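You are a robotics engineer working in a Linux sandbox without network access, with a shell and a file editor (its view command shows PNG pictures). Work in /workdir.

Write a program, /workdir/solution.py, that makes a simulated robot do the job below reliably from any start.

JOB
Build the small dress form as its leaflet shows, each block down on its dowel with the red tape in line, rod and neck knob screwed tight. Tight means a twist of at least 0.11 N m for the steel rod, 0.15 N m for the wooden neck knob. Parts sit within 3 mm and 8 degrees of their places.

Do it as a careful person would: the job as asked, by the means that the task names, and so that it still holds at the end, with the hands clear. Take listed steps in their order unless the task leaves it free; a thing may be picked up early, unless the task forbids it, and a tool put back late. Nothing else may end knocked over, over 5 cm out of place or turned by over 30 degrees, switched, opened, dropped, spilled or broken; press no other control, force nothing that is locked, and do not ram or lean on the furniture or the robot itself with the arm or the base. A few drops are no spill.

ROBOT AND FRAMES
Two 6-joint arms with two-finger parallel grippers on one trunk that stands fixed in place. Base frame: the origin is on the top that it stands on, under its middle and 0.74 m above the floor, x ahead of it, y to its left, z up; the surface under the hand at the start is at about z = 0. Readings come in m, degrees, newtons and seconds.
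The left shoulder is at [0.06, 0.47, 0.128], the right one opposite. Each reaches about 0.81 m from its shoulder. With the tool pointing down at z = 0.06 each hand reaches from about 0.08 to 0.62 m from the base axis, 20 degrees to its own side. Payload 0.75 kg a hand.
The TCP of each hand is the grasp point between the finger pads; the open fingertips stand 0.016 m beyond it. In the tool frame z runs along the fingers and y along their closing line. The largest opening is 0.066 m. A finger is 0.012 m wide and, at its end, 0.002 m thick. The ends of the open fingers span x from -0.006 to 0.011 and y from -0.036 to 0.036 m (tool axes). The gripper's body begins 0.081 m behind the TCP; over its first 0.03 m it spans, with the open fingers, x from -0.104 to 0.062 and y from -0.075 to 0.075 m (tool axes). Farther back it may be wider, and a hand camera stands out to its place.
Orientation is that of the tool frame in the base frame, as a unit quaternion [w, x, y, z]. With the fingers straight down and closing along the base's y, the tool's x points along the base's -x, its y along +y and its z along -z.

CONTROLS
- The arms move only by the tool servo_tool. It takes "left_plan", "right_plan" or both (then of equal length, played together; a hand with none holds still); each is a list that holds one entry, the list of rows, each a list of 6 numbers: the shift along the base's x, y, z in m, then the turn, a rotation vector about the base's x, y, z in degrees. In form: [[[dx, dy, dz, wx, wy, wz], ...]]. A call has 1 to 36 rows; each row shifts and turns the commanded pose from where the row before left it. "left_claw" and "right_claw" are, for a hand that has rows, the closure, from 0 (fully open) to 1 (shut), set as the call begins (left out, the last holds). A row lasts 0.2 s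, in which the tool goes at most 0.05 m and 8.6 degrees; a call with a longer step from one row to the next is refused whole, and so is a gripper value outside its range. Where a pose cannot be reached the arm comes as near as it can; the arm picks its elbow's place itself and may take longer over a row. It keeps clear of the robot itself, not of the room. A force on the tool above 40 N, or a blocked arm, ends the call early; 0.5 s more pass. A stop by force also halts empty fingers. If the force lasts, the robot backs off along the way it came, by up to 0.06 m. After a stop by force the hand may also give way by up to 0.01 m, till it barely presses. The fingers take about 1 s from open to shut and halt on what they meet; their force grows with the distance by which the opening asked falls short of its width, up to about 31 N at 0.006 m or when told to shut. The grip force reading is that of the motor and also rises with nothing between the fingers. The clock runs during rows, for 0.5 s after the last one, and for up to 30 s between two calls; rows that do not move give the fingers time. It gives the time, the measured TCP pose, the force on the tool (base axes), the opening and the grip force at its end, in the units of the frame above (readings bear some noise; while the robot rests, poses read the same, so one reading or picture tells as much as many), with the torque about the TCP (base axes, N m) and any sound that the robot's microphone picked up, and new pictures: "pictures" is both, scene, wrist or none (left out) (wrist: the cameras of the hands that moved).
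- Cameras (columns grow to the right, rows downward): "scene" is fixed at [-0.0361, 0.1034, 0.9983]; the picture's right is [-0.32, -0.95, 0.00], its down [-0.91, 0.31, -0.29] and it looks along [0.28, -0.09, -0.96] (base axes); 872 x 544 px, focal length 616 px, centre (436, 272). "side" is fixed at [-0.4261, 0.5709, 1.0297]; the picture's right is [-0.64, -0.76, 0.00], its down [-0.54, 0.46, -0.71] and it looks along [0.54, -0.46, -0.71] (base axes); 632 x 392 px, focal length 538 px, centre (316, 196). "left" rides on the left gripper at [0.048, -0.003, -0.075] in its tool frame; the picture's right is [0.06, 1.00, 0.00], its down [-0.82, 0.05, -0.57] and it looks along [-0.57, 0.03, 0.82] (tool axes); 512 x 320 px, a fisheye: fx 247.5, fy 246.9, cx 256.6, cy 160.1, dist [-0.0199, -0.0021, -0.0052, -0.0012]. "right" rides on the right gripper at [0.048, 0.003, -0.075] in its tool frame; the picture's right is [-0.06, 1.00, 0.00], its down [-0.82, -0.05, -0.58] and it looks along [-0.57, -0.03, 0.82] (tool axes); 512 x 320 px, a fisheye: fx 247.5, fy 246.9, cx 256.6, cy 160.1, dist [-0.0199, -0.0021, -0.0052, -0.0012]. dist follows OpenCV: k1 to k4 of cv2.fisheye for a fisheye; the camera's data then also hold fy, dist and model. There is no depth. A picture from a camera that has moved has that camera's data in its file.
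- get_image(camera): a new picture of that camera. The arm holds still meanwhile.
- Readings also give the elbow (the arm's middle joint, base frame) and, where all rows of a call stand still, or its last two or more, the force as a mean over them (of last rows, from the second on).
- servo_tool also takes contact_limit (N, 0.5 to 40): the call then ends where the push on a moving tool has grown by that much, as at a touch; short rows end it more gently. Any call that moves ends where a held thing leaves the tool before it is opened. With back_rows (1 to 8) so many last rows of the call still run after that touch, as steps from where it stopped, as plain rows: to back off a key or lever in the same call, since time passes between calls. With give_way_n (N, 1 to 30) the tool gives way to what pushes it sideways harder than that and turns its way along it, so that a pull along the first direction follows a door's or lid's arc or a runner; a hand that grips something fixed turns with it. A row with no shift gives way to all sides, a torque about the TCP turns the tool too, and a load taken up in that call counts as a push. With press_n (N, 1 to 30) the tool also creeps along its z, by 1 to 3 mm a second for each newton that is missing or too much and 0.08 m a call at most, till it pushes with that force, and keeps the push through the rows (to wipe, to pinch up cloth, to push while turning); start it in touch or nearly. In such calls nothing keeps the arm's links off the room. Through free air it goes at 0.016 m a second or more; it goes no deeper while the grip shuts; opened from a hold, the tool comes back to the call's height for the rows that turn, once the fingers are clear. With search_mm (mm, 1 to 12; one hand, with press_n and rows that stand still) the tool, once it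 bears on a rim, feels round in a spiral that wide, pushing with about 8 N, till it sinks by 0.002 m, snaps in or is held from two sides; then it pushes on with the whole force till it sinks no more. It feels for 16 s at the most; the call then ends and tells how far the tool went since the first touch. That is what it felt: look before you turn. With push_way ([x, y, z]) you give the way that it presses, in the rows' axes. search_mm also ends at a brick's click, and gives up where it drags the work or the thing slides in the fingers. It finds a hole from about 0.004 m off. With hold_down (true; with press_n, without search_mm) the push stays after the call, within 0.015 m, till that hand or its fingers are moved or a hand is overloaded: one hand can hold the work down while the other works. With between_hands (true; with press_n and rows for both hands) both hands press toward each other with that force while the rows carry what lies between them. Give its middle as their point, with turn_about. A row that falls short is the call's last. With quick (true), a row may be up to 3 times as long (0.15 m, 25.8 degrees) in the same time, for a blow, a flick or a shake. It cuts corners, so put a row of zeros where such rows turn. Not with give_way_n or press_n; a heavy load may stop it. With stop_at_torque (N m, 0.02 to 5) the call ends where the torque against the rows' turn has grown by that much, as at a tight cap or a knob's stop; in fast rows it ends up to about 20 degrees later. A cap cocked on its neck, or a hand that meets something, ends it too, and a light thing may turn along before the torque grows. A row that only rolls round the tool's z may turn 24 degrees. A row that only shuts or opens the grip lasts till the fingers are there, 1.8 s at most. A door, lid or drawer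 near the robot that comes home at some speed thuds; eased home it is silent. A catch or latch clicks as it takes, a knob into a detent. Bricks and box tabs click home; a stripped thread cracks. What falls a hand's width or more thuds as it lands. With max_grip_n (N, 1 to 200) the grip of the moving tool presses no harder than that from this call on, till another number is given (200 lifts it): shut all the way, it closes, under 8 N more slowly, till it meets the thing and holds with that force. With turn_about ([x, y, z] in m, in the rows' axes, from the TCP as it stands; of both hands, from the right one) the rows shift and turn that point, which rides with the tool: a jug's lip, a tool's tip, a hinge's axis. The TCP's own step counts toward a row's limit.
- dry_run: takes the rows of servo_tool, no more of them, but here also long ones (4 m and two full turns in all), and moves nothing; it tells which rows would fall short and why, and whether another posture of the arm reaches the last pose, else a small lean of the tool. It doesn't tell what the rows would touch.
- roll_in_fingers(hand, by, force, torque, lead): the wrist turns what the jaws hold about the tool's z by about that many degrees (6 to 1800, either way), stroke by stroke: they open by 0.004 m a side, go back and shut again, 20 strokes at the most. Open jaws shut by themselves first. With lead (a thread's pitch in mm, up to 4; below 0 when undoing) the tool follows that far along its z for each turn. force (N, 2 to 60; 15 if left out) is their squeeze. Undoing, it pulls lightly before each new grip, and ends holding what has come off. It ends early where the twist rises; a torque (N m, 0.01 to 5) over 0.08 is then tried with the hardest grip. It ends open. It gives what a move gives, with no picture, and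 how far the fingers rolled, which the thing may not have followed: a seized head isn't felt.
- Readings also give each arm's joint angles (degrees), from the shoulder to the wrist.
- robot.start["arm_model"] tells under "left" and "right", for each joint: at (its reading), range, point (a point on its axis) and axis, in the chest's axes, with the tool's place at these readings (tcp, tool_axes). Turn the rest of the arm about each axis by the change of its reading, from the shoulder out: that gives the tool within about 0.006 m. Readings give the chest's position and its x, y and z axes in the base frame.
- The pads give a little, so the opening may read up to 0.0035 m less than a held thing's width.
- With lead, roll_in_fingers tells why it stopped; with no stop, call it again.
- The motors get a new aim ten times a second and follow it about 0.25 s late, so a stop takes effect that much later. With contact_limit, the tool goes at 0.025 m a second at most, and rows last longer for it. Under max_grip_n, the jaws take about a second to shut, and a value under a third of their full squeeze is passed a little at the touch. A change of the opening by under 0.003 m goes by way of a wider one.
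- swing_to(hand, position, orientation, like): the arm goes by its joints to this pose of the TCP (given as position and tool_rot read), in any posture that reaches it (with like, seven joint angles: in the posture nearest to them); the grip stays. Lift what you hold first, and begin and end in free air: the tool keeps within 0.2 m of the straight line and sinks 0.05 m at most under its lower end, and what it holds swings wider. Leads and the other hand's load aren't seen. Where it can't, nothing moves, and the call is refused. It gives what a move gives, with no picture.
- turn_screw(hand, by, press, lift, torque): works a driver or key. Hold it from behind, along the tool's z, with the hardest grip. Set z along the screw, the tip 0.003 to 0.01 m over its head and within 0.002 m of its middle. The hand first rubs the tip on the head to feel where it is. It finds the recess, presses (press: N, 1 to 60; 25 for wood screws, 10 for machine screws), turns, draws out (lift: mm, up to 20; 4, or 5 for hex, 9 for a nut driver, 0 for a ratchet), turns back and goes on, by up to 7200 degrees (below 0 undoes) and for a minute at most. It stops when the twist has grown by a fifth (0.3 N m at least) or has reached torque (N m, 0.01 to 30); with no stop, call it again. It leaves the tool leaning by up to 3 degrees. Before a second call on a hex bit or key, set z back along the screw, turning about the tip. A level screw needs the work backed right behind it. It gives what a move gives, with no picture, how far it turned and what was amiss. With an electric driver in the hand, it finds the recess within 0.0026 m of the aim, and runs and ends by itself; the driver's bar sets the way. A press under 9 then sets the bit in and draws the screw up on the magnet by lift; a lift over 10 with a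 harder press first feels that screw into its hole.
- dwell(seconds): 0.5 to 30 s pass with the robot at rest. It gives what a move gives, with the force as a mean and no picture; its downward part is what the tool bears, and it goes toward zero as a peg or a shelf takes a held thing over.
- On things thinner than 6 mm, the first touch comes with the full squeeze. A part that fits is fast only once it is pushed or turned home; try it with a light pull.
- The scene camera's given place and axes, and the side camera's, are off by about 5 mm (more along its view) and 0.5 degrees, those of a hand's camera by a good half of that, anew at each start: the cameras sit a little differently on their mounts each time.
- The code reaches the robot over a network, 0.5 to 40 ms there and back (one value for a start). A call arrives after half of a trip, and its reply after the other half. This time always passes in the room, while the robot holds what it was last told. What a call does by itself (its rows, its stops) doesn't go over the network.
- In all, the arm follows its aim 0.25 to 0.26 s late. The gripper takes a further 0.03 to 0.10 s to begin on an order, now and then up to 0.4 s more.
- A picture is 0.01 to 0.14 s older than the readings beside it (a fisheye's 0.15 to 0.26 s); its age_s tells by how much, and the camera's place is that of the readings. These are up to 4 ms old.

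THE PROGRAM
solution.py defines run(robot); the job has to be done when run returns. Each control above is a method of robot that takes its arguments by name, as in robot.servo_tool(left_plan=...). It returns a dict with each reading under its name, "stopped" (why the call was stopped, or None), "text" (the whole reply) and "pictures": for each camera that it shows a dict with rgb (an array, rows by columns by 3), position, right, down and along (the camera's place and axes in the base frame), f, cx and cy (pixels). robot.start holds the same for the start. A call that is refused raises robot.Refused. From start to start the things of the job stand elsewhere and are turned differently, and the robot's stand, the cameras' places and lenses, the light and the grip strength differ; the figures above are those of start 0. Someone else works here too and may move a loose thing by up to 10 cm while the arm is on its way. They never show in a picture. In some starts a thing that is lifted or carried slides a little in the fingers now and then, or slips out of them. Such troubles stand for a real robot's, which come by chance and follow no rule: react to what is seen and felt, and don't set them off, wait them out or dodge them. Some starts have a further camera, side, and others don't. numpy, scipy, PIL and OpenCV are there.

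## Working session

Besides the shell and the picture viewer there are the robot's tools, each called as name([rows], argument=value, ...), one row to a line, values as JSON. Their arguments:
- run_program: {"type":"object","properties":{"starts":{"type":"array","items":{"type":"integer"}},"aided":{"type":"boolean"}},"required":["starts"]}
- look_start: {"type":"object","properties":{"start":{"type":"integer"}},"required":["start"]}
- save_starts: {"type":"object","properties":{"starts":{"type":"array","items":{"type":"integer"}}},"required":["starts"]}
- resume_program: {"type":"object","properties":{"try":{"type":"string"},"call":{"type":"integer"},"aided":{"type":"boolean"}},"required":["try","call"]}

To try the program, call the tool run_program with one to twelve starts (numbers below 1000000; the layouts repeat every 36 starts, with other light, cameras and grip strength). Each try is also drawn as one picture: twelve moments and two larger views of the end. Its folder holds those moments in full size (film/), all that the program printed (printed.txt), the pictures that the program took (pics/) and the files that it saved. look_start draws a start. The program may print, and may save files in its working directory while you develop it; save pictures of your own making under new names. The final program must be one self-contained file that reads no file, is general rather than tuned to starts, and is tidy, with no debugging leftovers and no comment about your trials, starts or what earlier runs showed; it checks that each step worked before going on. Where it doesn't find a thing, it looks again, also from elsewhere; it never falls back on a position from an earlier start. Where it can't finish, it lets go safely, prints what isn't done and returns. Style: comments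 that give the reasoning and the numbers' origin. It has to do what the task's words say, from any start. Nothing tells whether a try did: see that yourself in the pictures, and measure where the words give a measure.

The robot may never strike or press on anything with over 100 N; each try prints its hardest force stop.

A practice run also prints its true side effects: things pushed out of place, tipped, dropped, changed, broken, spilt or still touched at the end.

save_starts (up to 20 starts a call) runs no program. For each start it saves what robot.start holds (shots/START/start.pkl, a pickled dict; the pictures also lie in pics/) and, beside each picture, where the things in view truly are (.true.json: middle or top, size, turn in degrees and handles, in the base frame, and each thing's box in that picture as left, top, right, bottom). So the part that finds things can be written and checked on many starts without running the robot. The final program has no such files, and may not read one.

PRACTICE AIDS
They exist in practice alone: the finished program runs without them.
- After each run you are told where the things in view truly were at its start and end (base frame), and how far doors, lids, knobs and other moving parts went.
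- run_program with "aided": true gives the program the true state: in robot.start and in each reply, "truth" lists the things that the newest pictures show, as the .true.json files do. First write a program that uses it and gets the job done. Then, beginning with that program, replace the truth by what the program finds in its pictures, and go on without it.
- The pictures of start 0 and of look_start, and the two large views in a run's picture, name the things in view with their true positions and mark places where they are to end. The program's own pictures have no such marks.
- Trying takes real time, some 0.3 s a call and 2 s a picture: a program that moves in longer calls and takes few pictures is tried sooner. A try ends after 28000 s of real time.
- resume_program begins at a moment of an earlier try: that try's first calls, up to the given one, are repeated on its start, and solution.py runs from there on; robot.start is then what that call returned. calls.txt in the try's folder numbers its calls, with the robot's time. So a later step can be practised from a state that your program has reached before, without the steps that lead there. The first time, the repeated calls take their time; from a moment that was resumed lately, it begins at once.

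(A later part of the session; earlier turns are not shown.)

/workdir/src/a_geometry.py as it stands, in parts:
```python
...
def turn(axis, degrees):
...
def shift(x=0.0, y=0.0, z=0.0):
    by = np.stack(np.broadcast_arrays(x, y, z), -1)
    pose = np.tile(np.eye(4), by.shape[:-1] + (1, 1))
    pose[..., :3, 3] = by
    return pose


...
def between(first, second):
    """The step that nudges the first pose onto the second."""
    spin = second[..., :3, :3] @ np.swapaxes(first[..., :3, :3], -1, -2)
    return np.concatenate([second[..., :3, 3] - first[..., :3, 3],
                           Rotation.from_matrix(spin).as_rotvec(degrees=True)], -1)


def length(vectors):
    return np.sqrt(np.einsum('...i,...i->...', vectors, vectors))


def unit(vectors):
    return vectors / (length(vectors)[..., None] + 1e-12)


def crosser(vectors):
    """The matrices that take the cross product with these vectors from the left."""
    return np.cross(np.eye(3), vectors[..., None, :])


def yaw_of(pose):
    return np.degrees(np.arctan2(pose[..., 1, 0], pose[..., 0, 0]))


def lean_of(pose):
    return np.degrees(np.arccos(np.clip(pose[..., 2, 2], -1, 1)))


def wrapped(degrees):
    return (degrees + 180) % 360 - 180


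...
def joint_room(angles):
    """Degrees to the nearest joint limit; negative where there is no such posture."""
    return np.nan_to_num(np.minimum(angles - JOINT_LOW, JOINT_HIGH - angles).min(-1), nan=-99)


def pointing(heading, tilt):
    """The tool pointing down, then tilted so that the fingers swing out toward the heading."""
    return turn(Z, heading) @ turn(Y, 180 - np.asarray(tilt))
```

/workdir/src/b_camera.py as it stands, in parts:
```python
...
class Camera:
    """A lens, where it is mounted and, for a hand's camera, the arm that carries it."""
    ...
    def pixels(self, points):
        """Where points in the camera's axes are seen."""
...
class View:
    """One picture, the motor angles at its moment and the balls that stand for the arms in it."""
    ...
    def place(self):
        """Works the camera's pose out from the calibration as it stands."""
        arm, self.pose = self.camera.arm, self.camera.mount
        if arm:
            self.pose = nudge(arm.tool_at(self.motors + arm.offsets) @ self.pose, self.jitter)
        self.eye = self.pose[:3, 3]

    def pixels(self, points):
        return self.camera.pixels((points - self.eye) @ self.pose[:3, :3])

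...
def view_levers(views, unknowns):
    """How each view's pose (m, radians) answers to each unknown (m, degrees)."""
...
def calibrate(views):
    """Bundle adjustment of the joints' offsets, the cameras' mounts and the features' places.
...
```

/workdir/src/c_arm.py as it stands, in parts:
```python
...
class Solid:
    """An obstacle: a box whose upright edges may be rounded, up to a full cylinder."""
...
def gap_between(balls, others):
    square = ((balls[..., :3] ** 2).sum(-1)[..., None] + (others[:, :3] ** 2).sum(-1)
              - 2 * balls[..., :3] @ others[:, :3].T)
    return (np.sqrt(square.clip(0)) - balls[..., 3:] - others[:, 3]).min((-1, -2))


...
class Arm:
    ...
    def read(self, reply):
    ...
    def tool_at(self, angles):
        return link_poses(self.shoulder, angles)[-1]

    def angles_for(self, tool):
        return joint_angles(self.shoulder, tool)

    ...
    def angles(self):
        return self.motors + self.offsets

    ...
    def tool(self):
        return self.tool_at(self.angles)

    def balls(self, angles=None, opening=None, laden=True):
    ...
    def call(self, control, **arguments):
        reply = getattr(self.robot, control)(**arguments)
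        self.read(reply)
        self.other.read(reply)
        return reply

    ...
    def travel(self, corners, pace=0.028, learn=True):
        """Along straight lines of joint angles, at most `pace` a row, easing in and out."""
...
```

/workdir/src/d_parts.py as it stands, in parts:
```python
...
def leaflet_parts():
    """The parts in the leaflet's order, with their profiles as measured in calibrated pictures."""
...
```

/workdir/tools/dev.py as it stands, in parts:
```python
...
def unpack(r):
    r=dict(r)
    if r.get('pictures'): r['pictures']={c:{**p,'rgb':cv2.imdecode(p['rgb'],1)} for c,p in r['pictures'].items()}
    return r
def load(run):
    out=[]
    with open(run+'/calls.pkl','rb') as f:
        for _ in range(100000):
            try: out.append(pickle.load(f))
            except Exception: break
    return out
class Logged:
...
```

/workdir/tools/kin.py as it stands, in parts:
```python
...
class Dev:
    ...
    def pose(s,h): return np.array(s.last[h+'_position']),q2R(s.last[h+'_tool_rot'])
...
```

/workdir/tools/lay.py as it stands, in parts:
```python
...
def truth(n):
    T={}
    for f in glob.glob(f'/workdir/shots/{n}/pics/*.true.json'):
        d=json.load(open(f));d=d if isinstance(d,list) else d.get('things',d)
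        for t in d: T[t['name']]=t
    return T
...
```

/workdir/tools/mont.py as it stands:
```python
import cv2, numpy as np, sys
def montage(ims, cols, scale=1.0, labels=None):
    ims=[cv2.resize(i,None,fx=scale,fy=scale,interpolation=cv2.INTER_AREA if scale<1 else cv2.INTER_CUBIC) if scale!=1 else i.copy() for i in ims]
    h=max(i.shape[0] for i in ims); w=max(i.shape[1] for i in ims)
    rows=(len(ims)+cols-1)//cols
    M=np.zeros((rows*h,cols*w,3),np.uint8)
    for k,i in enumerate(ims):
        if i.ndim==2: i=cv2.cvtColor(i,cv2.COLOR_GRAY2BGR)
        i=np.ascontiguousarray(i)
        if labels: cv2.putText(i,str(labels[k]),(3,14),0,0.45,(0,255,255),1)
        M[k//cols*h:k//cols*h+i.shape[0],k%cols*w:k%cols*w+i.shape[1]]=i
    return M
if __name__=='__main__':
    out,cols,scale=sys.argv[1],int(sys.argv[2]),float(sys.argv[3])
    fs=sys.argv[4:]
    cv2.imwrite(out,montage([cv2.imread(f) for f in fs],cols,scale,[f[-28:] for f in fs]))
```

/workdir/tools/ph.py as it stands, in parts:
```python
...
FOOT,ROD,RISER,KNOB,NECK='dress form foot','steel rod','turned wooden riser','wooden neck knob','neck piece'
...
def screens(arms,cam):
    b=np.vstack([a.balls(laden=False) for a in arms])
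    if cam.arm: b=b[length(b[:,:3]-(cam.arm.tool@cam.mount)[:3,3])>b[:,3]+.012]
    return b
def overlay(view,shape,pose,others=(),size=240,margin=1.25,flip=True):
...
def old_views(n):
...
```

View /workdir/v/a.png

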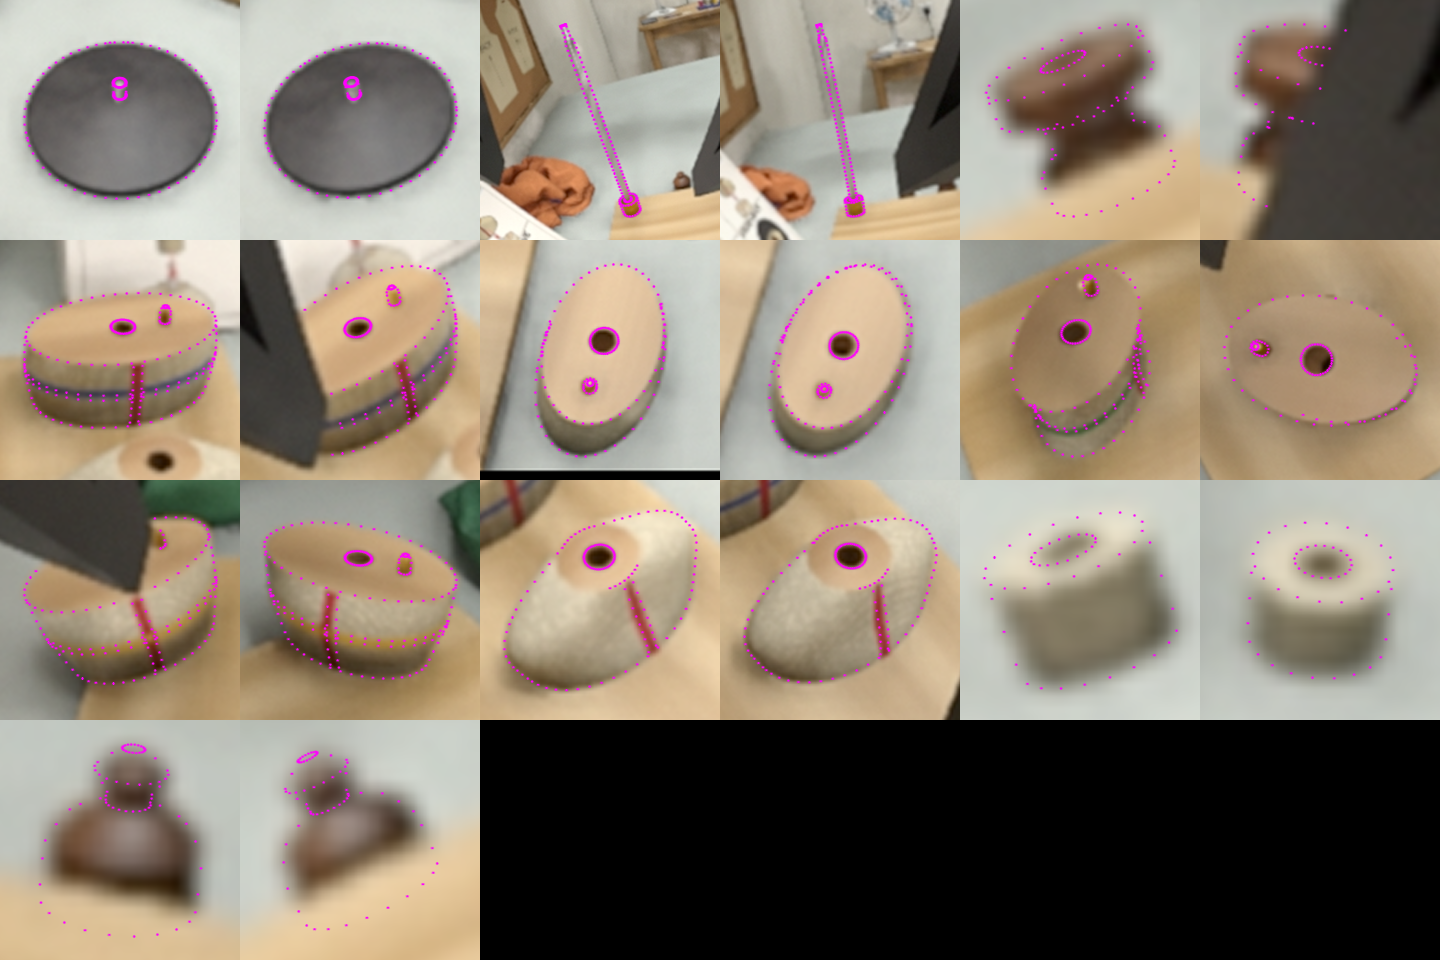

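```bash
cd /workdir
cat runs/006_start0/solution.py | head -40; cd tools; python3 -c "
from lay import *
P=[]
for n in range(36):
    T=truth(n);lf=T.get('dress form leaflet')
    for k,t in T.items():
        if k.endswith((' block','piece','knob','riser','rod','foot')): P.append(t['centre'][:2]+[t['centre'][0]-lf['centre'][0]+.1,t['centre'][1]-lf['centre'][1],np.hypot(t['centre'][0]-.06,abs(t['centre'][1])-.47),np.hypot(*t['centre'][:2]),lf['yaw'],lf['centre'][1]])
P=np.array(P);np.set_printoptions(suppress=True,precision=3);print(np.percentile(P,[0,1,5,95,99,100],axis=0))
print([[truth(n).get(b,{}).get('yaw') for n in range(36)] for b in('stem board','block board')])
print([(n,k[:6],t['tilt']) for n in range(36) for k,t in truth(n).items() if t.get('tilt',0)>2 and 'sh'!=k[-6:-4] and 'shirt' not in k])
S=[(t['centre'][0]-truth(n)['dress form leaflet']['centre'][0]+.1,abs(t['centre'][1]-truth(n)['dress form leaflet']['centre'][1]))+tuple(t['size']) for n in range(36) for k,t in truth(n).items() if 'shirt' in k];print(np.min(S,0),np.max(S,0))
print({k for n in range(36) for k in truth(n)})
"
```

```text
import sys; sys.path.insert(0,'/workdir/tools')
from col import *
def run(robot):
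    sys.stdout=open('out.txt','w')
    D=Dev(robot); rng=np.random.default_rng(1)
    rod=np.array(D.truth('steel rod')['centre']); lx=D.truth('dress form leaflet')['centre'][0]-.095
    def ok(h,p,R):
        j=ik(h,p,R)
        if j is None or (j<LO+6).any() or (j>HI-6).any() or j[4]<20 or j[2]<30: return False
        B=balls(h,j);c=B[:,:3];r=B[:,3]
        if (c[:,2]-r<.085).any(): return False
        if ((c[:,2]+r>.56)&(c[:,0]+r>lx-.1)).any(): return False
        if (np.hypot(np.hypot(*(c[:,:2]-rod[:2]).T),np.maximum(c[:,2]-.286,0))-r<.015).any(): return False
        if (c[:,0]+r>lx+np.minimum(c[:,2],.26)*.45-.02).any(): return False
        if (np.hypot(c[:,0],c[:,1])-r<.06).any(): return False
        return True
    def path(h,p,R):
        p0,R0=D.cmd[h];w=rv(R@R0.T)
        return all(ok(h,p0+t*(p-p0),vr(w*t)@R0) for t in np.linspace(.04,1,25))
    D.go('left',[.3,.5,.25],tool(0,0))
    for h in('right','left'):
        s=1 if h=='right' else -1;n=0
        while n<36:
            p=np.array([rng.uniform(.14,.36),s*rng.uniform(-.22,.08),rng.uniform(.1,.33)])
            R=tool(s*rng.uniform(-20,80),rng.uniform(-15,55))@Rz(rng.uniform(-60,60)*(rng.random()<.4))
            if not ok(h,p,R) or not path(h,p,R): continue
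            D.go(h,p,R,still=3);D.snap(h);D.log[-1]['cmd']=D.cmd[h];n+=1
        if h=='right':
            for k in range(500):
                p=np.array([rng.uniform(.2,.36),rng.uniform(-.22,-.05),rng.uniform(.3,.4)]);R=tool(50,30)
                if path(h,p,R): break
            D.go(h,p,R);D.go(h,[.3,-.2,.38],tool(40,30));D.go(h,[.33,-.5,.38],tool(0,30))
        else: D.go(h,[.3,.15,.3],tool(-40,20)); D.go('left',[.3,.5,.25],tool(0,0))
    D.snap('scene')
    D.save(); sys.stdout.flush()Traceback (most recent call last):
  File "<string>", line 7, in <module>
    if k.endswith((' block','piece','knob','riser','rod','foot')): P.append(t['centre'][:2]+[t['centre'][0]-lf['centre'][0]+.1,t['centre'][1]-lf['centre'][1],np.hypot(t['centre'][0]-.06,abs(t['centre'][1])-.47),np.hypot(*t['centre'][:2]),lf['yaw'],lf['centre'][1]])
                                                                                                            ~~^^^^^^^^^^
TypeError: 'NoneType' object is not subscriptable
```

```bash
cd /workdir/tools; python3 -c "
from lay import *
P=[];TT=[truth(n) for n in range(36)];LF='dress form leaflet'
for T in TT:
    lf=T.get(LF)
    for k,t in T.items():
        if lf and k.endswith((' block','piece','knob','riser','rod','foot')): P.append(t['centre'][:2]+[t['centre'][0]-lf['centre'][0]+.1,t['centre'][1]-lf['centre'][1],np.hypot(t['centre'][0]-.06,abs(t['centre'][1])-.47),np.hypot(*t['centre'][:2]),lf['yaw'],lf['centre'][1]])
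P=np.array(P);np.set_printoptions(suppress=True,precision=3);print(np.percentile(P,[0,1,5,95,99,100],axis=0))
print([{T.get(b,{}).get('yaw') for T in TT} for b in('stem board','block board')])
print([(n,k[:8],t['tilt']) for n in range(36) for k,t in TT[n].items() if t.get('tilt',0)>2 and 'short' not in k and 'shirt' not in k])
S=[(t['centre'][0]-T[LF]['centre'][0]+.1,abs(t['centre'][1]-T[LF]['centre'][1])) for T in TT if LF in T for k,t in T.items() if 'shirt' in k];print(np.min(S,0),np.max(S,0))
print({k.split()[-1] for T in TT for k in T}, [t for k,t in TT[0].items() if 'shirt' in k][:1])
"
```

```text
[[  0.011  -0.415  -0.328  -0.382   0.139   0.098 -92.     -0.145]
 [  0.049  -0.401  -0.318  -0.351   0.154   0.127 -92.     -0.145]
 [  0.095  -0.344  -0.292  -0.318   0.185   0.182 -91.     -0.121]
 [  0.401   0.355  -0.048   0.358   0.499   0.518 -89.      0.055]
 [  0.452   0.406  -0.038   0.414   0.545   0.557 -89.      0.055]
 [  0.483   0.466  -0.015   0.44    0.585   0.581 -89.      0.055]]
[{None, -95.0, -94.0, -93.0, -92.0, -91.0, -90.0, -89.0, -88.0, -87.0, -86.0, -85.0}, {None, -93.0, -91.0, -90.0, -89.0, -87.0}]
[(1, 'bust blo', 14), (3, 'waist bl', 13), (4, 'turned w', 25), (4, 'neck pie', 29), (6, 'shoulder', 16), (8, 'high hip', 16), (8, 'bust blo', 14), (8, 'shoulder', 24), (9, 'high hip', 13), (10, 'waist bl', 16), (10, 'shoulder', 22), (12, 'waist bl', 11), (14, 'high hip', 8), (14, 'waist bl', 12), (18, 'bust blo', 13), (19, 'waist bl', 16), (19, 'neck pie', 90), (23, 'waist bl', 15), (24, 'high hip', 10), (25, 'waist bl', 16), (25, 'bust blo', 13), (26, 'turned w', 82), (28, 'neck pie', 90), (28, 'wooden n', 32), (29, 'wooden n', 121), (30, 'shoulder', 16), (34, 'high hip', 14), (34, 'shoulder', 17), (35, 'high hip', 10), (35, 'waist bl', 17), (35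, 'wooden n', 90)]
[0.078 0.294] [0.122 0.377]
{'riser', 'foot', 'block', 'leaflet', 'knob', 't-shirt', 'shorts', 'base', 'rod', 'board', 'piece'} [{'name': 'green t-shirt', 'centre': [0.533, 0.304, 0.029], 'corners': [[0.435, 0.311, 0.036], [0.538, 0.206, 0.006], [0.639, 0.277, 0.002], [0.568, 0.4, 0.002]], 'top_z': 0.091, 'own_corners': [[0.553, 0.352, 0.002], [0.547, 0.286, 0.001], [0.553, 0.218, 0.001], [0.495, 0.369, 0.001]], 'lies_open': 0.2, 'neck': [0.518, 0.249, 0.022], 'box': [261, 128, 349, 222]}]
```

```bash
cd /workdir/tools; python3 -c "
from lay import *; from ph import *
o=[]
for n in range(36):
    s0=pickle.load(open(f'/workdir/shots/{n}/start.pkl','rb'));T=truth(n)
    class RB: start=s0
    for k in T:
        if k.endswith('base'): print(n,T[k])
    for h,s in(('left',-1),('right',1)):
        a=Arm(RB,h);t=a.tool
        g=gap(a.balls(),[Solid(shift(*T[ROD]['centre']),(.01,.01,.274),.005)]) if ROD in T else 1
        o.append([t[0,3],s*t[1,3],t[2,3],180-lean_of(t),wrapped(yaw_of(t)-180),length(t[:2,3]-a.shoulder[:2]),g,joint_room(a.angles)])
np.set_printoptions(precision=3);print(np.percentile(o,[0,5,50,95,100],axis=0))
" | cut -c1-250
cat > design.py <<'EOF'
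from ph import *
A,V=old_views(0);R=A['right'];R.offsets[:]=0;cam=R.camera
P=np.vstack([pickle.load(open(f'/workdir/runs/006_start{n}/cal.pkl','rb'))[2] for n in(0,20)]);rng=np.random.default_rng(int(sys.argv[1]))
P=P[rng.choice(len(P),130,False)];P[::2,1]*=-1
def safe(q):
    b=R.balls(q,.066);x,y,z,r=np.moveaxis(b,-1,0)
    return ((z-r>.318)|(np.hypot(x-.06,y+.47)<.19)).all(-1)&(x+r<.47).all(-1)&((z+r<.56)|(x+r<.19)).all(-1)&(np.hypot(x.clip(0),y)-r>.07).all(-1)&(joint_room(q)>6)
N=40000
T=shift(rng.uniform(.1,.4,N),rng.uniform(-.45,.1,N),rng.uniform(.33,.42,N)).round(2)
par=np.c_[T[:,:3,3],5*rng.integers(-18,28,N),5*rng.integers(0,17,N),10*rng.integers(-12,13,N)*(rng.random(N)<.7)]
T=T@pointing(par[:,3],par[:,4])@turn(Z,par[:,5]);q=R.angles_for(T);ok=joint_room(q)>6;q,par=q[ok],par[ok];ok=safe(q);q,par=q[ok][:2500],par[ok][:2500];print(len(q))
G=np.stack(np.meshgrid(np.linspace(.03,.47,8),np.linspace(-.43,.43,14),[.02],indexing='ij'),-1);gw=(np.hypot(G[...,0]-.06,abs(G[...,1])-.47)>.13)&(length(G[...,:2])>.09)
def vis(v,X):
    px=v.pixels(X);ok=(abs(px/cam.size-.5)<.47).all(1);b=v.screens[:,:3]-v.eye;d=unit(X-v.eye);al=(d@b.T).clip(0)
    return ok&((b**2).sum(1)-al**2>(v.screens[:,3]+.003)**2).all(1)
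U=[(R.offsets,JOINT_DOUBT),(cam.mount_error,HAND_MOUNT_DOUBT)];D=[]
for qq in q:
    R.motors=qq;v=View(cam,None,screens([R],cam));ok=vis(v,P)&(rng.random(len(P))<.6);t=unit(P-v.eye);d=length(P-v.eye);w=ok*247/.5
    bp=(np.eye(3)-t[:,:,None]*t[:,None])*(w/d)[:,None,None];bq=np.concatenate([-bp,crosser(t)*w[:,None,None]],2)
    lev=view_levers([v],U+[(v.jitter,0)]);g=G.reshape(-1,3);c=vis(v,g)*np.clip((.5/length(g-v.eye))**2,0,1)
    D.append((bp.mT@bp,bp.mT@bq,(bq.mT@bq).sum(0),lev,c,unit(g-v.eye)[:,:2]))
W=np.array([shift(x,y,z)@pointing(az,t) for x,y,z,az,t in((.22,-.05,.03,60,0),(.22,-.05,.05,30,55),(.22,-.05,.3,30,55),(.3,-.3,.02,-40,0),(.2,-.06,.27,130,0))]);wq=R.angles_for(W)
JW=np.stack([between(W,R.tool_at(wq+.01*e))*100 for e in np.eye(6)],-1)*np.array([1e3]*3+[3]*3)[:,None]
K=12;tr=np.r_[JOINT_DOUBT,HAND_MOUNT_DOUBT,JITTER_DOUBT*K]**-2.
def cost(S,show=False):
    give=np.linalg.inv(sum(D[i][0] for i in S)+np.eye(3));cp=np.concatenate([D[i][1] for i in S],2);H=-(cp.reshape(-1,6*K).T@(give@cp).reshape(-1,6*K));L=np.zeros((6*K,12+6*K))
    for k,i in enumerate(S): H[6*k:6*k+6,6*k:6*k+6]+=D[i][2];L[6*k:6*k+6,:12]=D[i][3][:,:12];L[6*k:6*k+6,12+6*k:18+6*k]=D[i][3][:,12:]
    C=np.linalg.inv(L.T@H@L+np.diag(tr));e=np.sqrt(np.einsum('wij,jk,wik->',JW,C[:6,:6],JW)/len(W)+1e6*np.trace(C[6:9,6:9])*2)
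    c=np.array([D[i][4] for i in S]).reshape(K,8,14);d=np.array([D[i][5] for i in S]).reshape(K,8,14,2);c=np.r_[c,c[:,:,::-1]];d=np.r_[d,d[:,:,::-1]*[1,-1]];n=c.sum(0)+1e-6
    m=(c[...,None]*d).sum(0)/n[...,None];sp=np.sqrt((c*length(d-m)**2).sum(0)/n)
    if show: print('err',e,np.sqrt(np.diag(C))[:9]*([100]*6+[1e3]*3));print((n*gw)[:,:7].round().astype(int));print((sp*gw*100)[:,:7].astype(int))
    return e+3*(((6-n).clip(0)/6)**2+((.25-sp).clip(0)/.25)**2)[gw].mean()*5
S=list(rng.choice(len(q),K));c=cost(S)
for it in range(12000):
    S2=list(S);S2[rng.integers(K)]=rng.integers(len(q));c2=cost(S2)
    if c2<c+.01*(1-it/10000)*rng.random(): S,c=S2,c2
cost(S,1)
park=np.array([-10,0,80,0,80,0]);tour=lambda o:np.abs(np.diff(np.vstack([q[o],park]),axis=0)*[2,2,2,1,1,1]).max(1).sum()
for it in range(5000):
    i,j=sorted(rng.choice(K+1,2,False));S2=S[:i]+S[i:j][::-1]+S[j:]
    if tour(S2)<tour(S): S=S2
print(q[S].round().astype(int).tolist());print([bool(safe(np.linspace(q[a],q[b],20)).all()) for a,b in zip(S,S[1:])]);print((par[S]*[100,100,100,1,1,1]).astype(int).tolist())
EOF
time OMP_NUM_THREADS=1 python3 design.py 0
```

```text
1 {'name': 'thread stand base', 'centre': [0.425, 0.005, 0.638], 'size': [0.33, 0.12, 0.035], 'yaw': -90.0, 'tilt': 0, 'foot_top_z': [0.62, 0.655]}
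3 {'name': 'thread stand base', 'centre': [0.375, 0.005, 0.638], 'size': [0.33, 0.12, 0.035], 'yaw': -90.0, 'tilt': 0, 'foot_top_z': [0.62, 0.655]}
9 {'name': 'thread stand base', 'centre': [0.375, -0.145, 0.638], 'size': [0.33, 0.12, 0.035], 'yaw': -90.0, 'tilt': 0, 'foot_top_z': [0.62, 0.655]}
15 {'name': 'thread stand base', 'centre': [0.425, -0.095, 0.638], 'size': [0.33, 0.12, 0.035], 'yaw': -90.0, 'tilt': 0, 'foot_top_z': [0.62, 0.655]}
16 {'name': 'thread stand base', 'centre': [0.475, 0.005, 0.638], 'size': [0.33, 0.12, 0.035], 'yaw': -90.0, 'tilt': 0, 'foot_top_z': [0.62, 0.655]}
17 {'name': 'thread stand base', 'centre': [0.425, -0.095, 0.638], 'size': [0.33, 0.12, 0.035], 'yaw': -90.0, 'tilt': 0, 'foot_top_z': [0.62, 0.655]}
22 {'name': 'thread stand base', 'centre': [0.525, -0.045, 0.638], 'size': [0.33, 0.12, 0.035], 'yaw': -90.0, 'tilt': 0, 'foot_top_z': [0.62, 0.655]}
24 {'name': 'thread stand base', 'centre': [0.375, 0.005, 0.638], 'size': [0.33, 0.12, 0.035], 'yaw': -90.0, 'tilt': 0, 'foot_top_z': [0.62, 0.655]}
26 {'name': 'thread stand base', 'centre': [0.425, 0.005, 0.638], 'size': [0.33, 0.12, 0.035], 'yaw': -90.0, 'tilt': 0, 'foot_top_z': [0.62, 0.655]}
27 {'name': 'thread stand base', 'centre': [0.475, 0.005, 0.638], 'size': [0.33, 0.12, 0.035], 'yaw': -90.0, 'tilt': 0, 'foot_top_z': [0.62, 0.655]}
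28 {'name': 'thread stand base', 'centre': [0.375, 0.005, 0.638], 'size': [0.33, 0.12, 0.035], 'yaw': -90.0, 'tilt': 0, 'foot_top_z': [0.62, 0.655]}
29 {'name': 'thread stand base', 'centre': [0.425, -0.045, 0.638], 'size': [0.33, 0.12, 0.035], 'yaw': -90.0, 'tilt': 0, 'foot_top_z': [0.62, 0.655]}
32 {'name': 'thread stand base', 'centre': [0.425, 0.005, 0.638], 'size': [0.33, 0.12, 0.035], 'yaw': -90.0, 'tilt': 0, 'foot_top_z': [0.62, 0.655]}
33 {'name': 'thread stand base', 'centre': [0.475, 0.005, 0.638], 'size': [0.33, 0.12, 0.035], 'yaw': -90.0, 'tilt': 0, 'foot_top_z': [0.62, 0.655]}
[[  0.264  -0.471   0.202   0.941  -0.464   0.25    0.04  -13.003]
 [  0.277  -0.469   0.217   1.016  -0.373   0.322   0.075  -2.562]
 [  0.326  -0.159   0.239   1.201   0.014   0.402   0.273  20.484]
 [  0.395  -0.041   0.313   1.391   0.616   0.511   0.522  32.548]
 [  0.397  -0.008   0.366   1.965   0.713   0.518   0.803  36.539]]
2500Traceback (most recent call last):
  File "/workdir/tools/design.py", line 33, in <module>
    S=list(rng.choice(len(q),K));c=cost(S)
                                   ~~~~^^^
  File "/workdir/tools/design.py", line 32, in cost
    return e+3*(((6-n).clip(0)/6)**2+((.25-sp).clip(0)/.25)**2)[gw].mean()*5
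               ~~~~~~~~~~~~~~~~~~~~~~~~~~~~~~~~~~~~~~~~~~~~~~~~^^^^
IndexError: too many indices for array: array is 2-dimensional, but 3 were indexed

real	0m4.223s
user	0m3.870s
sys	0m0.273s
```

```bash
cd /workdir/tools; sed -i "s/\[.02\],indexing='ij'),-1);gw/[.02],indexing='ij'),-1)[:,:,0];gw/" design.py; time OMP_NUM_THREADS=1 python3 design.py 0
```

```text
2500
err 11.666299114841818 [146.5   9.1   9.    3.9   4.9  25.2   0.3   0.4   0.4]
[[ 0  0  6  6  7  6  0]
 [ 0  0  6  7  7  6  8]
 [ 0  6  7  6  6  8  8]
 [ 6  6  7  8  7  8  9]
 [ 6  7  8  7  8  8  6]
 [ 6  7  7  9  9  9  9]
 [ 7  6  7 10 11  9 11]
 [ 6  6  8 11 12 13 13]]
[[ 0  0 50 54 59 62  0]
 [ 0  0 51 55 61 64 64]
 [ 0 43 48 58 64 66 67]
 [39 44 49 59 61 64 65]
 [36 44 49 57 60 60 64]
 [37 41 44 53 60 57 58]
 [39 40 48 52 53 54 53]
 [38 40 45 49 49 50 52]]
[[45, 22, 42, 32, 98, -5], [10, 1, 73, 47, 105, -81], [21, -33, 119, 45, 27, -136], [87, -2, 92, -70, 101, -146], [67, -40, 118, -35, 39, -83], [106, -31, 120, -75, 105, -17], [89, -37, 98, -14, 104, -11], [71, -40, 101, 1, 113, 17], [53, -29, 109, -53, 86, 24], [-9, -32, 122, 79, 114, -4], [1, -27, 103, 68, 108, 37], [-11, -25, 98, 45, 96, 48]]
[False, True, False, False, False, False, True, False, False, True, True]
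[[33, -5, 35, 110, 35, 50], [37, -27, 37, 105, 45, 0], [38, -28, 38, 40, 75, -90], [26, -17, 36, -15, 70, 120], [25, -20, 39, 45, 70, -120], [20, -28, 37, 0, 75, -110], [11, -28, 36, 45, 20, -50], [10, -34, 34, 85, 5, 30], [33, -38, 36, -25, 55, -50], [20, -31, 38, 105, 80, 90], [22, -28, 41, 105, 65, 120], [32, -38, 37, 70, 45, 120]]
real	0m12.811s
user	0m12.175s
sys	0m0.253s
```

```bash
cd /workdir/tools; python3 - <<'EOF'
s=open('design.py').read()
s=s.replace("K=12;tr=np.r_[JOINT_DOUBT,","K=12;tr=np.r_[.01,JOINT_DOUBT[1:],")
s=s.replace("unit(g-v.eye)[:,:2]))","unit(g-v.eye)[:,:2],v.eye[1]>-.17 and v.pose[0,2]>.15 and v.pose[2,2]<-.4))")
s=s.replace("[gw].mean()*5","[gw].mean()*5+.2*max(0,4-sum(D[i][6] for i in S))")
s=s.replace("def safe(q):\n    b=R.balls(q,.066);","def safe(q,m=0):\n    b=R.balls(q,.066)-[0,0,0,m];")
s=s.replace(".max(1).sum()\n",".max(1).sum()+300*sum(bad[a,b] for a,b in zip(o,o[1:]))\nbad={(a,b):not safe(np.linspace(q[a],q[b],20),.008).all() for a in S for b in S}\n").replace("safe(np.linspace(q[a],q[b],20)).all())","not bad[a,b])").replace("if tour(S2)<tour(S)","if tour(S2)<tour(S)+100*rng.random()*(1-it/4000)")
open('design.py','w').write(s)
EOF
(OMP_NUM_THREADS=1 python3 design.py 0 | sed -n '2,10p;19,21p' > /tmp/a & OMP_NUM_THREADS=1 python3 design.py 1 | sed -n '2,10p;19,21p' >/tmp/b; wait); cat /tmp/a /tmp/b
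```

```text
err 1.2640764718235928 [ 1.   8.4  8.5  3.4  4.1 25.2  0.3  0.4  0.4]
[[ 0  0  6  6  7  7  0]
 [ 0  0  6  7  8  7  8]
 [ 0  7  7  8  8  9  9]
 [ 5  6  9  8  7  7  8]
 [ 6  6  7  7  7  8  7]
 [ 6  8  9  8  8  8 10]
 [ 6  7  9  9 12 10 11]
 [ 6  8  9 10 13 14 13]]
[[-25, -15, 94, 60, 96, 159], [-43, -30, 102, 64, 114, -12], [10, -32, 106, 58, 111, 15], [71, -40, 101, 1, 113, 17], [60, 5, 80, -65, 101, 70], [103, -27, 114, -50, 57, 63], [73, 28, 43, -68, 105, -45], [75, 14, 64, -61, 101, -158], [75, -40, 96, -35, 93, -77], [67, -40, 114, -37, 44, -82], [59, 10, 60, 32, 93, 60], [45, 22, 42, 32, 98, -5]]
[True, True, True, True, True, True, True, True, True, True, True]
[[38, -43, 39, 65, 60, -120], [27, -44, 41, 65, 60, 70], [17, -28, 38, 115, 55, 100], [10, -34, 34, 85, 5, 30], [39, -25, 36, -40, 65, -20], [11, -12, 34, 55, 60, 0], [36, -9, 38, -25, 65, -120], [33, -12, 37, -20, 60, 120], [22, -32, 42, 20, 45, -120], [26, -22, 41, 40, 70, -120], [20, -4, 35, 125, 35, 120], [33, -5, 35, 110, 35, 50]]
err 1.2431793846771815 [ 1.   8.1  8.2  3.2  4.1 25.2  0.3  0.4  0.3]
[[ 0  0  6  6  5  6  0]
 [ 0  0  8  7  8  7  8]
 [ 0  6  7  8  7  8  9]
 [ 6  7  8  8  8  6  8]
 [ 6  8  8  6  8  6  6]
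 [ 8  9  9  9  9  6  8]
 [ 7  9  9  9 11 12 11]
 [ 6  7  9  9  8 12 11]]
[[73, -3, 67, 7, 103, 66], [123, -40, 124, -70, 95, -35], [83, 4, 85, -70, 98, -148], [56, 8, 62, -53, 107, -42], [60, 23, 43, -38, 110, 76], [29, -34, 117, 30, 31, -132], [39, 22, 45, 38, 96, -41], [46, 4, 68, 33, 85, -5], [60, -6, 92, 51, 48, 41], [-22, -10, 85, 52, 112, 160], [-18, -39, 122, 71, 114, 30], [-41, -39, 125, 70, 88, -95]]
[False, True, True, True, True, True, True, True, True, True, True]
[[14, -12, 37, 100, 15, 90], [14, -25, 36, 30, 70, -120], [28, -14, 36, -15, 70, 120], [39, -25, 39, -40, 50, -120], [38, -14, 34, -30, 35, 0], [35, -25, 38, 45, 70, -100], [36, -7, 35, 110, 40, 20], [28, -8, 36, 105, 40, 50], [19, -1, 37, 100, 65, 100], [35, -43, 38, 85, 50, -110], [19, -33, 37, 95, 70, 120], [31, -44, 35, 45, 70, -10]]
```

```bash
cd /workdir/tools; cat > t_rise.py <<'EOF'
from ph import *
S=np.array([[-25, -15, 94, 60, 96, 159], [-43, -30, 102, 64, 114, -12], [10, -32, 106, 58, 111, 15], [71, -40, 101, 1, 113, 17], [60, 5, 80, -65, 101, 70], [103, -27, 114, -50, 57, 63], [73, 28, 43, -68, 105, -45], [75, 14, 64, -61, 101, -158], [75, -40, 96, -35, 93, -77], [67, -40, 114, -37, 44, -82], [59, 10, 60, 32, 93, 60], [45, 22, 42, 32, 98, -5]])
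PARK=np.array([0,-35,105,0,62,0])
def ext(a,p,q):
    b=a.balls(np.linspace(p,q,30));x,y,z,r=np.moveaxis(b,-1,0)
    return [np.where(np.hypot(x-.06,abs(y)-.47)<.19,1,z-r).min(),(x+r).max(),np.where(x+r<.19,0,z+r).max(),(np.hypot(x.clip(0),y)-r).min()]
o=[]
for n in range(36):
    s0=pickle.load(open(f'/workdir/shots/{n}/start.pkl','rb'))
    class RB: start=s0
    A=[Arm(RB,h) for h in('left','right')]
    if abs(A[0].tool[1,3])<abs(A[1].tool[1,3]): A=A[::-1]
    for a,b in(A,A[::-1]):
        t=a.tool;h=a.angles[0];q=a.angles_for(shift(*t[:2,3],max(.36,t[2,3]))@pointing(h,35)@turn(Z,h))
        B=a.balls(np.linspace(a.angles,q,30))[:,:48];d=length(B[...,:2]-B[0,:,:2])*(B[...,2]-B[...,3]<.295)
        o.append([joint_room(q),d.max(),gap_between(a.balls(np.r_[np.linspace(a.angles,q,10),np.linspace(q,PARK,10)]),b.balls()).min()-min(.05,gap_between(a.balls(),b.balls()))]+ext(a,q,PARK));a.motors=PARK
np.set_printoptions(precision=3);print(np.percentile(o,[0,50,100],axis=0))
a=Arm(RB,'right');print(np.array([ext(a,PARK,S[0]),ext(a,PARK,S[-1])]))
EOF
python3 t_rise.py
```

```text
[[25.409  0.     0.023  0.326  0.38   0.564  0.21 ]
 [48.099  0.014  0.316  0.328  0.419  0.566  0.278]
 [49.588  0.019  0.667  0.343  0.461  0.585  0.425]]
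[[0.316 0.415 0.56  0.393]
 [0.32  0.474 0.59  0.287]]
```

```bash
cd /workdir/tools; sed -i 's/PARK=np.array(.*/PARK=np.array([0,-32,112,0,42,0])/; s/max(.36,t\[2,3\]))@pointing(h,35)/.355)@pointing(h,40)/' t_rise.py; python3 t_rise.py
cd ..; cat > src/f_bench.py <<'EOF'
# --------------------------------------------------------------------------------- the bench

# Joint angles of the right arm; the left one mirrors them. All keep the hand over the standing rod
# (0.286 m) and under the shelf, also on the way from one to the next, so they are safe before
# anything has been found. They swing every joint widely, for the calibration, and show each spot
# of the table five times or more.
PARKED = np.array([0, -32, 112, 0, 42, 0])
TOUR = np.array([
    (-25, -15, 94, 60, 96, 159), (-43, -30, 102, 64, 114, -12), (10, -32, 106, 58, 111, 15),
    (71, -40, 101, 1, 113, 17), (60, 5, 80, -65, 101, 70), (103, -27, 114, -50, 57, 63),
    (73, 28, 43, -68, 105, -45), (75, 14, 64, -61, 101, -158), (75, -40, 96, -35, 93, -77),
    (67, -40, 114, -37, 44, -82), (59, 10, 60, 32, 93, 60), (45, 22, 42, 32, 98, -5)])


class Bench:
    """What the robot knows of its workplace, and its ways of looking and moving about in it."""

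    def __init__(self, robot):
        self.robot = robot
        left, right = self.arms = Arm(robot, 'left'), Arm(robot, 'right')
        left.other, right.other = right, left
        self.scene = Camera('scene', robot.start['pictures']['scene'])
        self.parts = leaflet_parts()

    def look(self, *cameras):
        """The pause is for the pictures' age, up to 0.26 s."""
        self.arms[0].call('dwell', seconds=0.5)
        balls, views = np.vstack([arm.balls(laden=False) for arm in self.arms]), []
        for camera in cameras:
            view = View(camera, self.robot.get_image(camera=camera.name)['pictures'][camera.name]['rgb'], balls)
            view.screens = balls[length(balls[:, :3] - view.eye) > balls[:, 3] + 0.012]
            views.append(view)
        return views

    def first_tour(self):
        """Lifts the fingers straight up, since the rod may stand anywhere, and looks all round."""
        for arm in sorted(self.arms, key=lambda arm: -abs(arm.tool[Y, 3])):
            waist = arm.angles[0]
            lifted = shift(*arm.tool[:2, 3], 0.355) @ pointing(waist, 40) @ turn(Z, waist)
            arm.travel([arm.angles_for(lifted)])
            arm.travel([PARKED])
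        views = self.look(self.scene)
        for arm in self.arms:
            for angles in TOUR * JOINT_SIGNS[arm.hand]:
                arm.travel([angles])
                views += self.look(arm.camera)
            arm.travel([PARKED])
        return views
EOF
cat >> tools/ph.py <<'EOF'
def replay(run,upto=10**6):
    """Views of a logged run, calibrated on its first 25."""
    run=glob.glob('/workdir/runs/'+run)[0];C=load(run)
    class RB: start=unpack(C[0][2])
    B=Bench(RB);cams={a.hand:a.camera for a in B.arms};cams['scene']=B.scene;V=[];T={}
    for n,(name,k,r) in enumerate(C[:upto]):
        T={**T,**{t['name']:t for t in r.get('truth',[])}}
        if 'left_position' in r:
            for a in B.arms: a.read(r)
        if name=='get_image' and k['camera'] in cams:
            c=cams[k['camera']];v=View(c,unpack(r)['pictures'][c.name]['rgb'],screens(B.arms,c));v.n=n;v.truth=T;v.state={a.hand:(a.motors,a.opening) for a in B.arms};V.append(v)
    un=[a.offsets for a in B.arms]+[c.mount_error for c in cams.values()]+[v.jitter for v in V[:25]]
    if os.path.exists(run+'/cal2.pkl'):
        val,B.points=pickle.load(open(run+'/cal2.pkl','rb'))
        for u,x in zip(un,val): u[:]=x
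    else: B.points=calibrate(V[:25]);pickle.dump((un,B.points),open(run+'/cal2.pkl','wb'))
    for v in V:
        v.place();v.corners=None
        for a in B.arms: a.motors,a.opening=v.state[a.hand]
        v.screens=screens(B.arms,v.camera)
    return B,V
EOF
cat > solution.py <<'EOF'
import os; os.environ['OMP_NUM_THREADS']=os.environ['OPENBLAS_NUM_THREADS']='1'
import sys; sys.path.insert(0,'/workdir/tools')
from ph import *
def run(robot):
    rb=Logged(robot,900);B=Bench(rb);t=time.time();B.first_tour();print(time.time()-t)
EOF
```

```text
[[35.256  0.     0.023  0.299  0.431  0.548  0.209]
 [50.647  0.016  0.312  0.322  0.437  0.548  0.277]
 [53.243  0.024  0.664  0.338  0.468  0.552  0.425]]
[[0.297 0.443 0.533 0.393]
 [0.32  0.49  0.569 0.287]]
```

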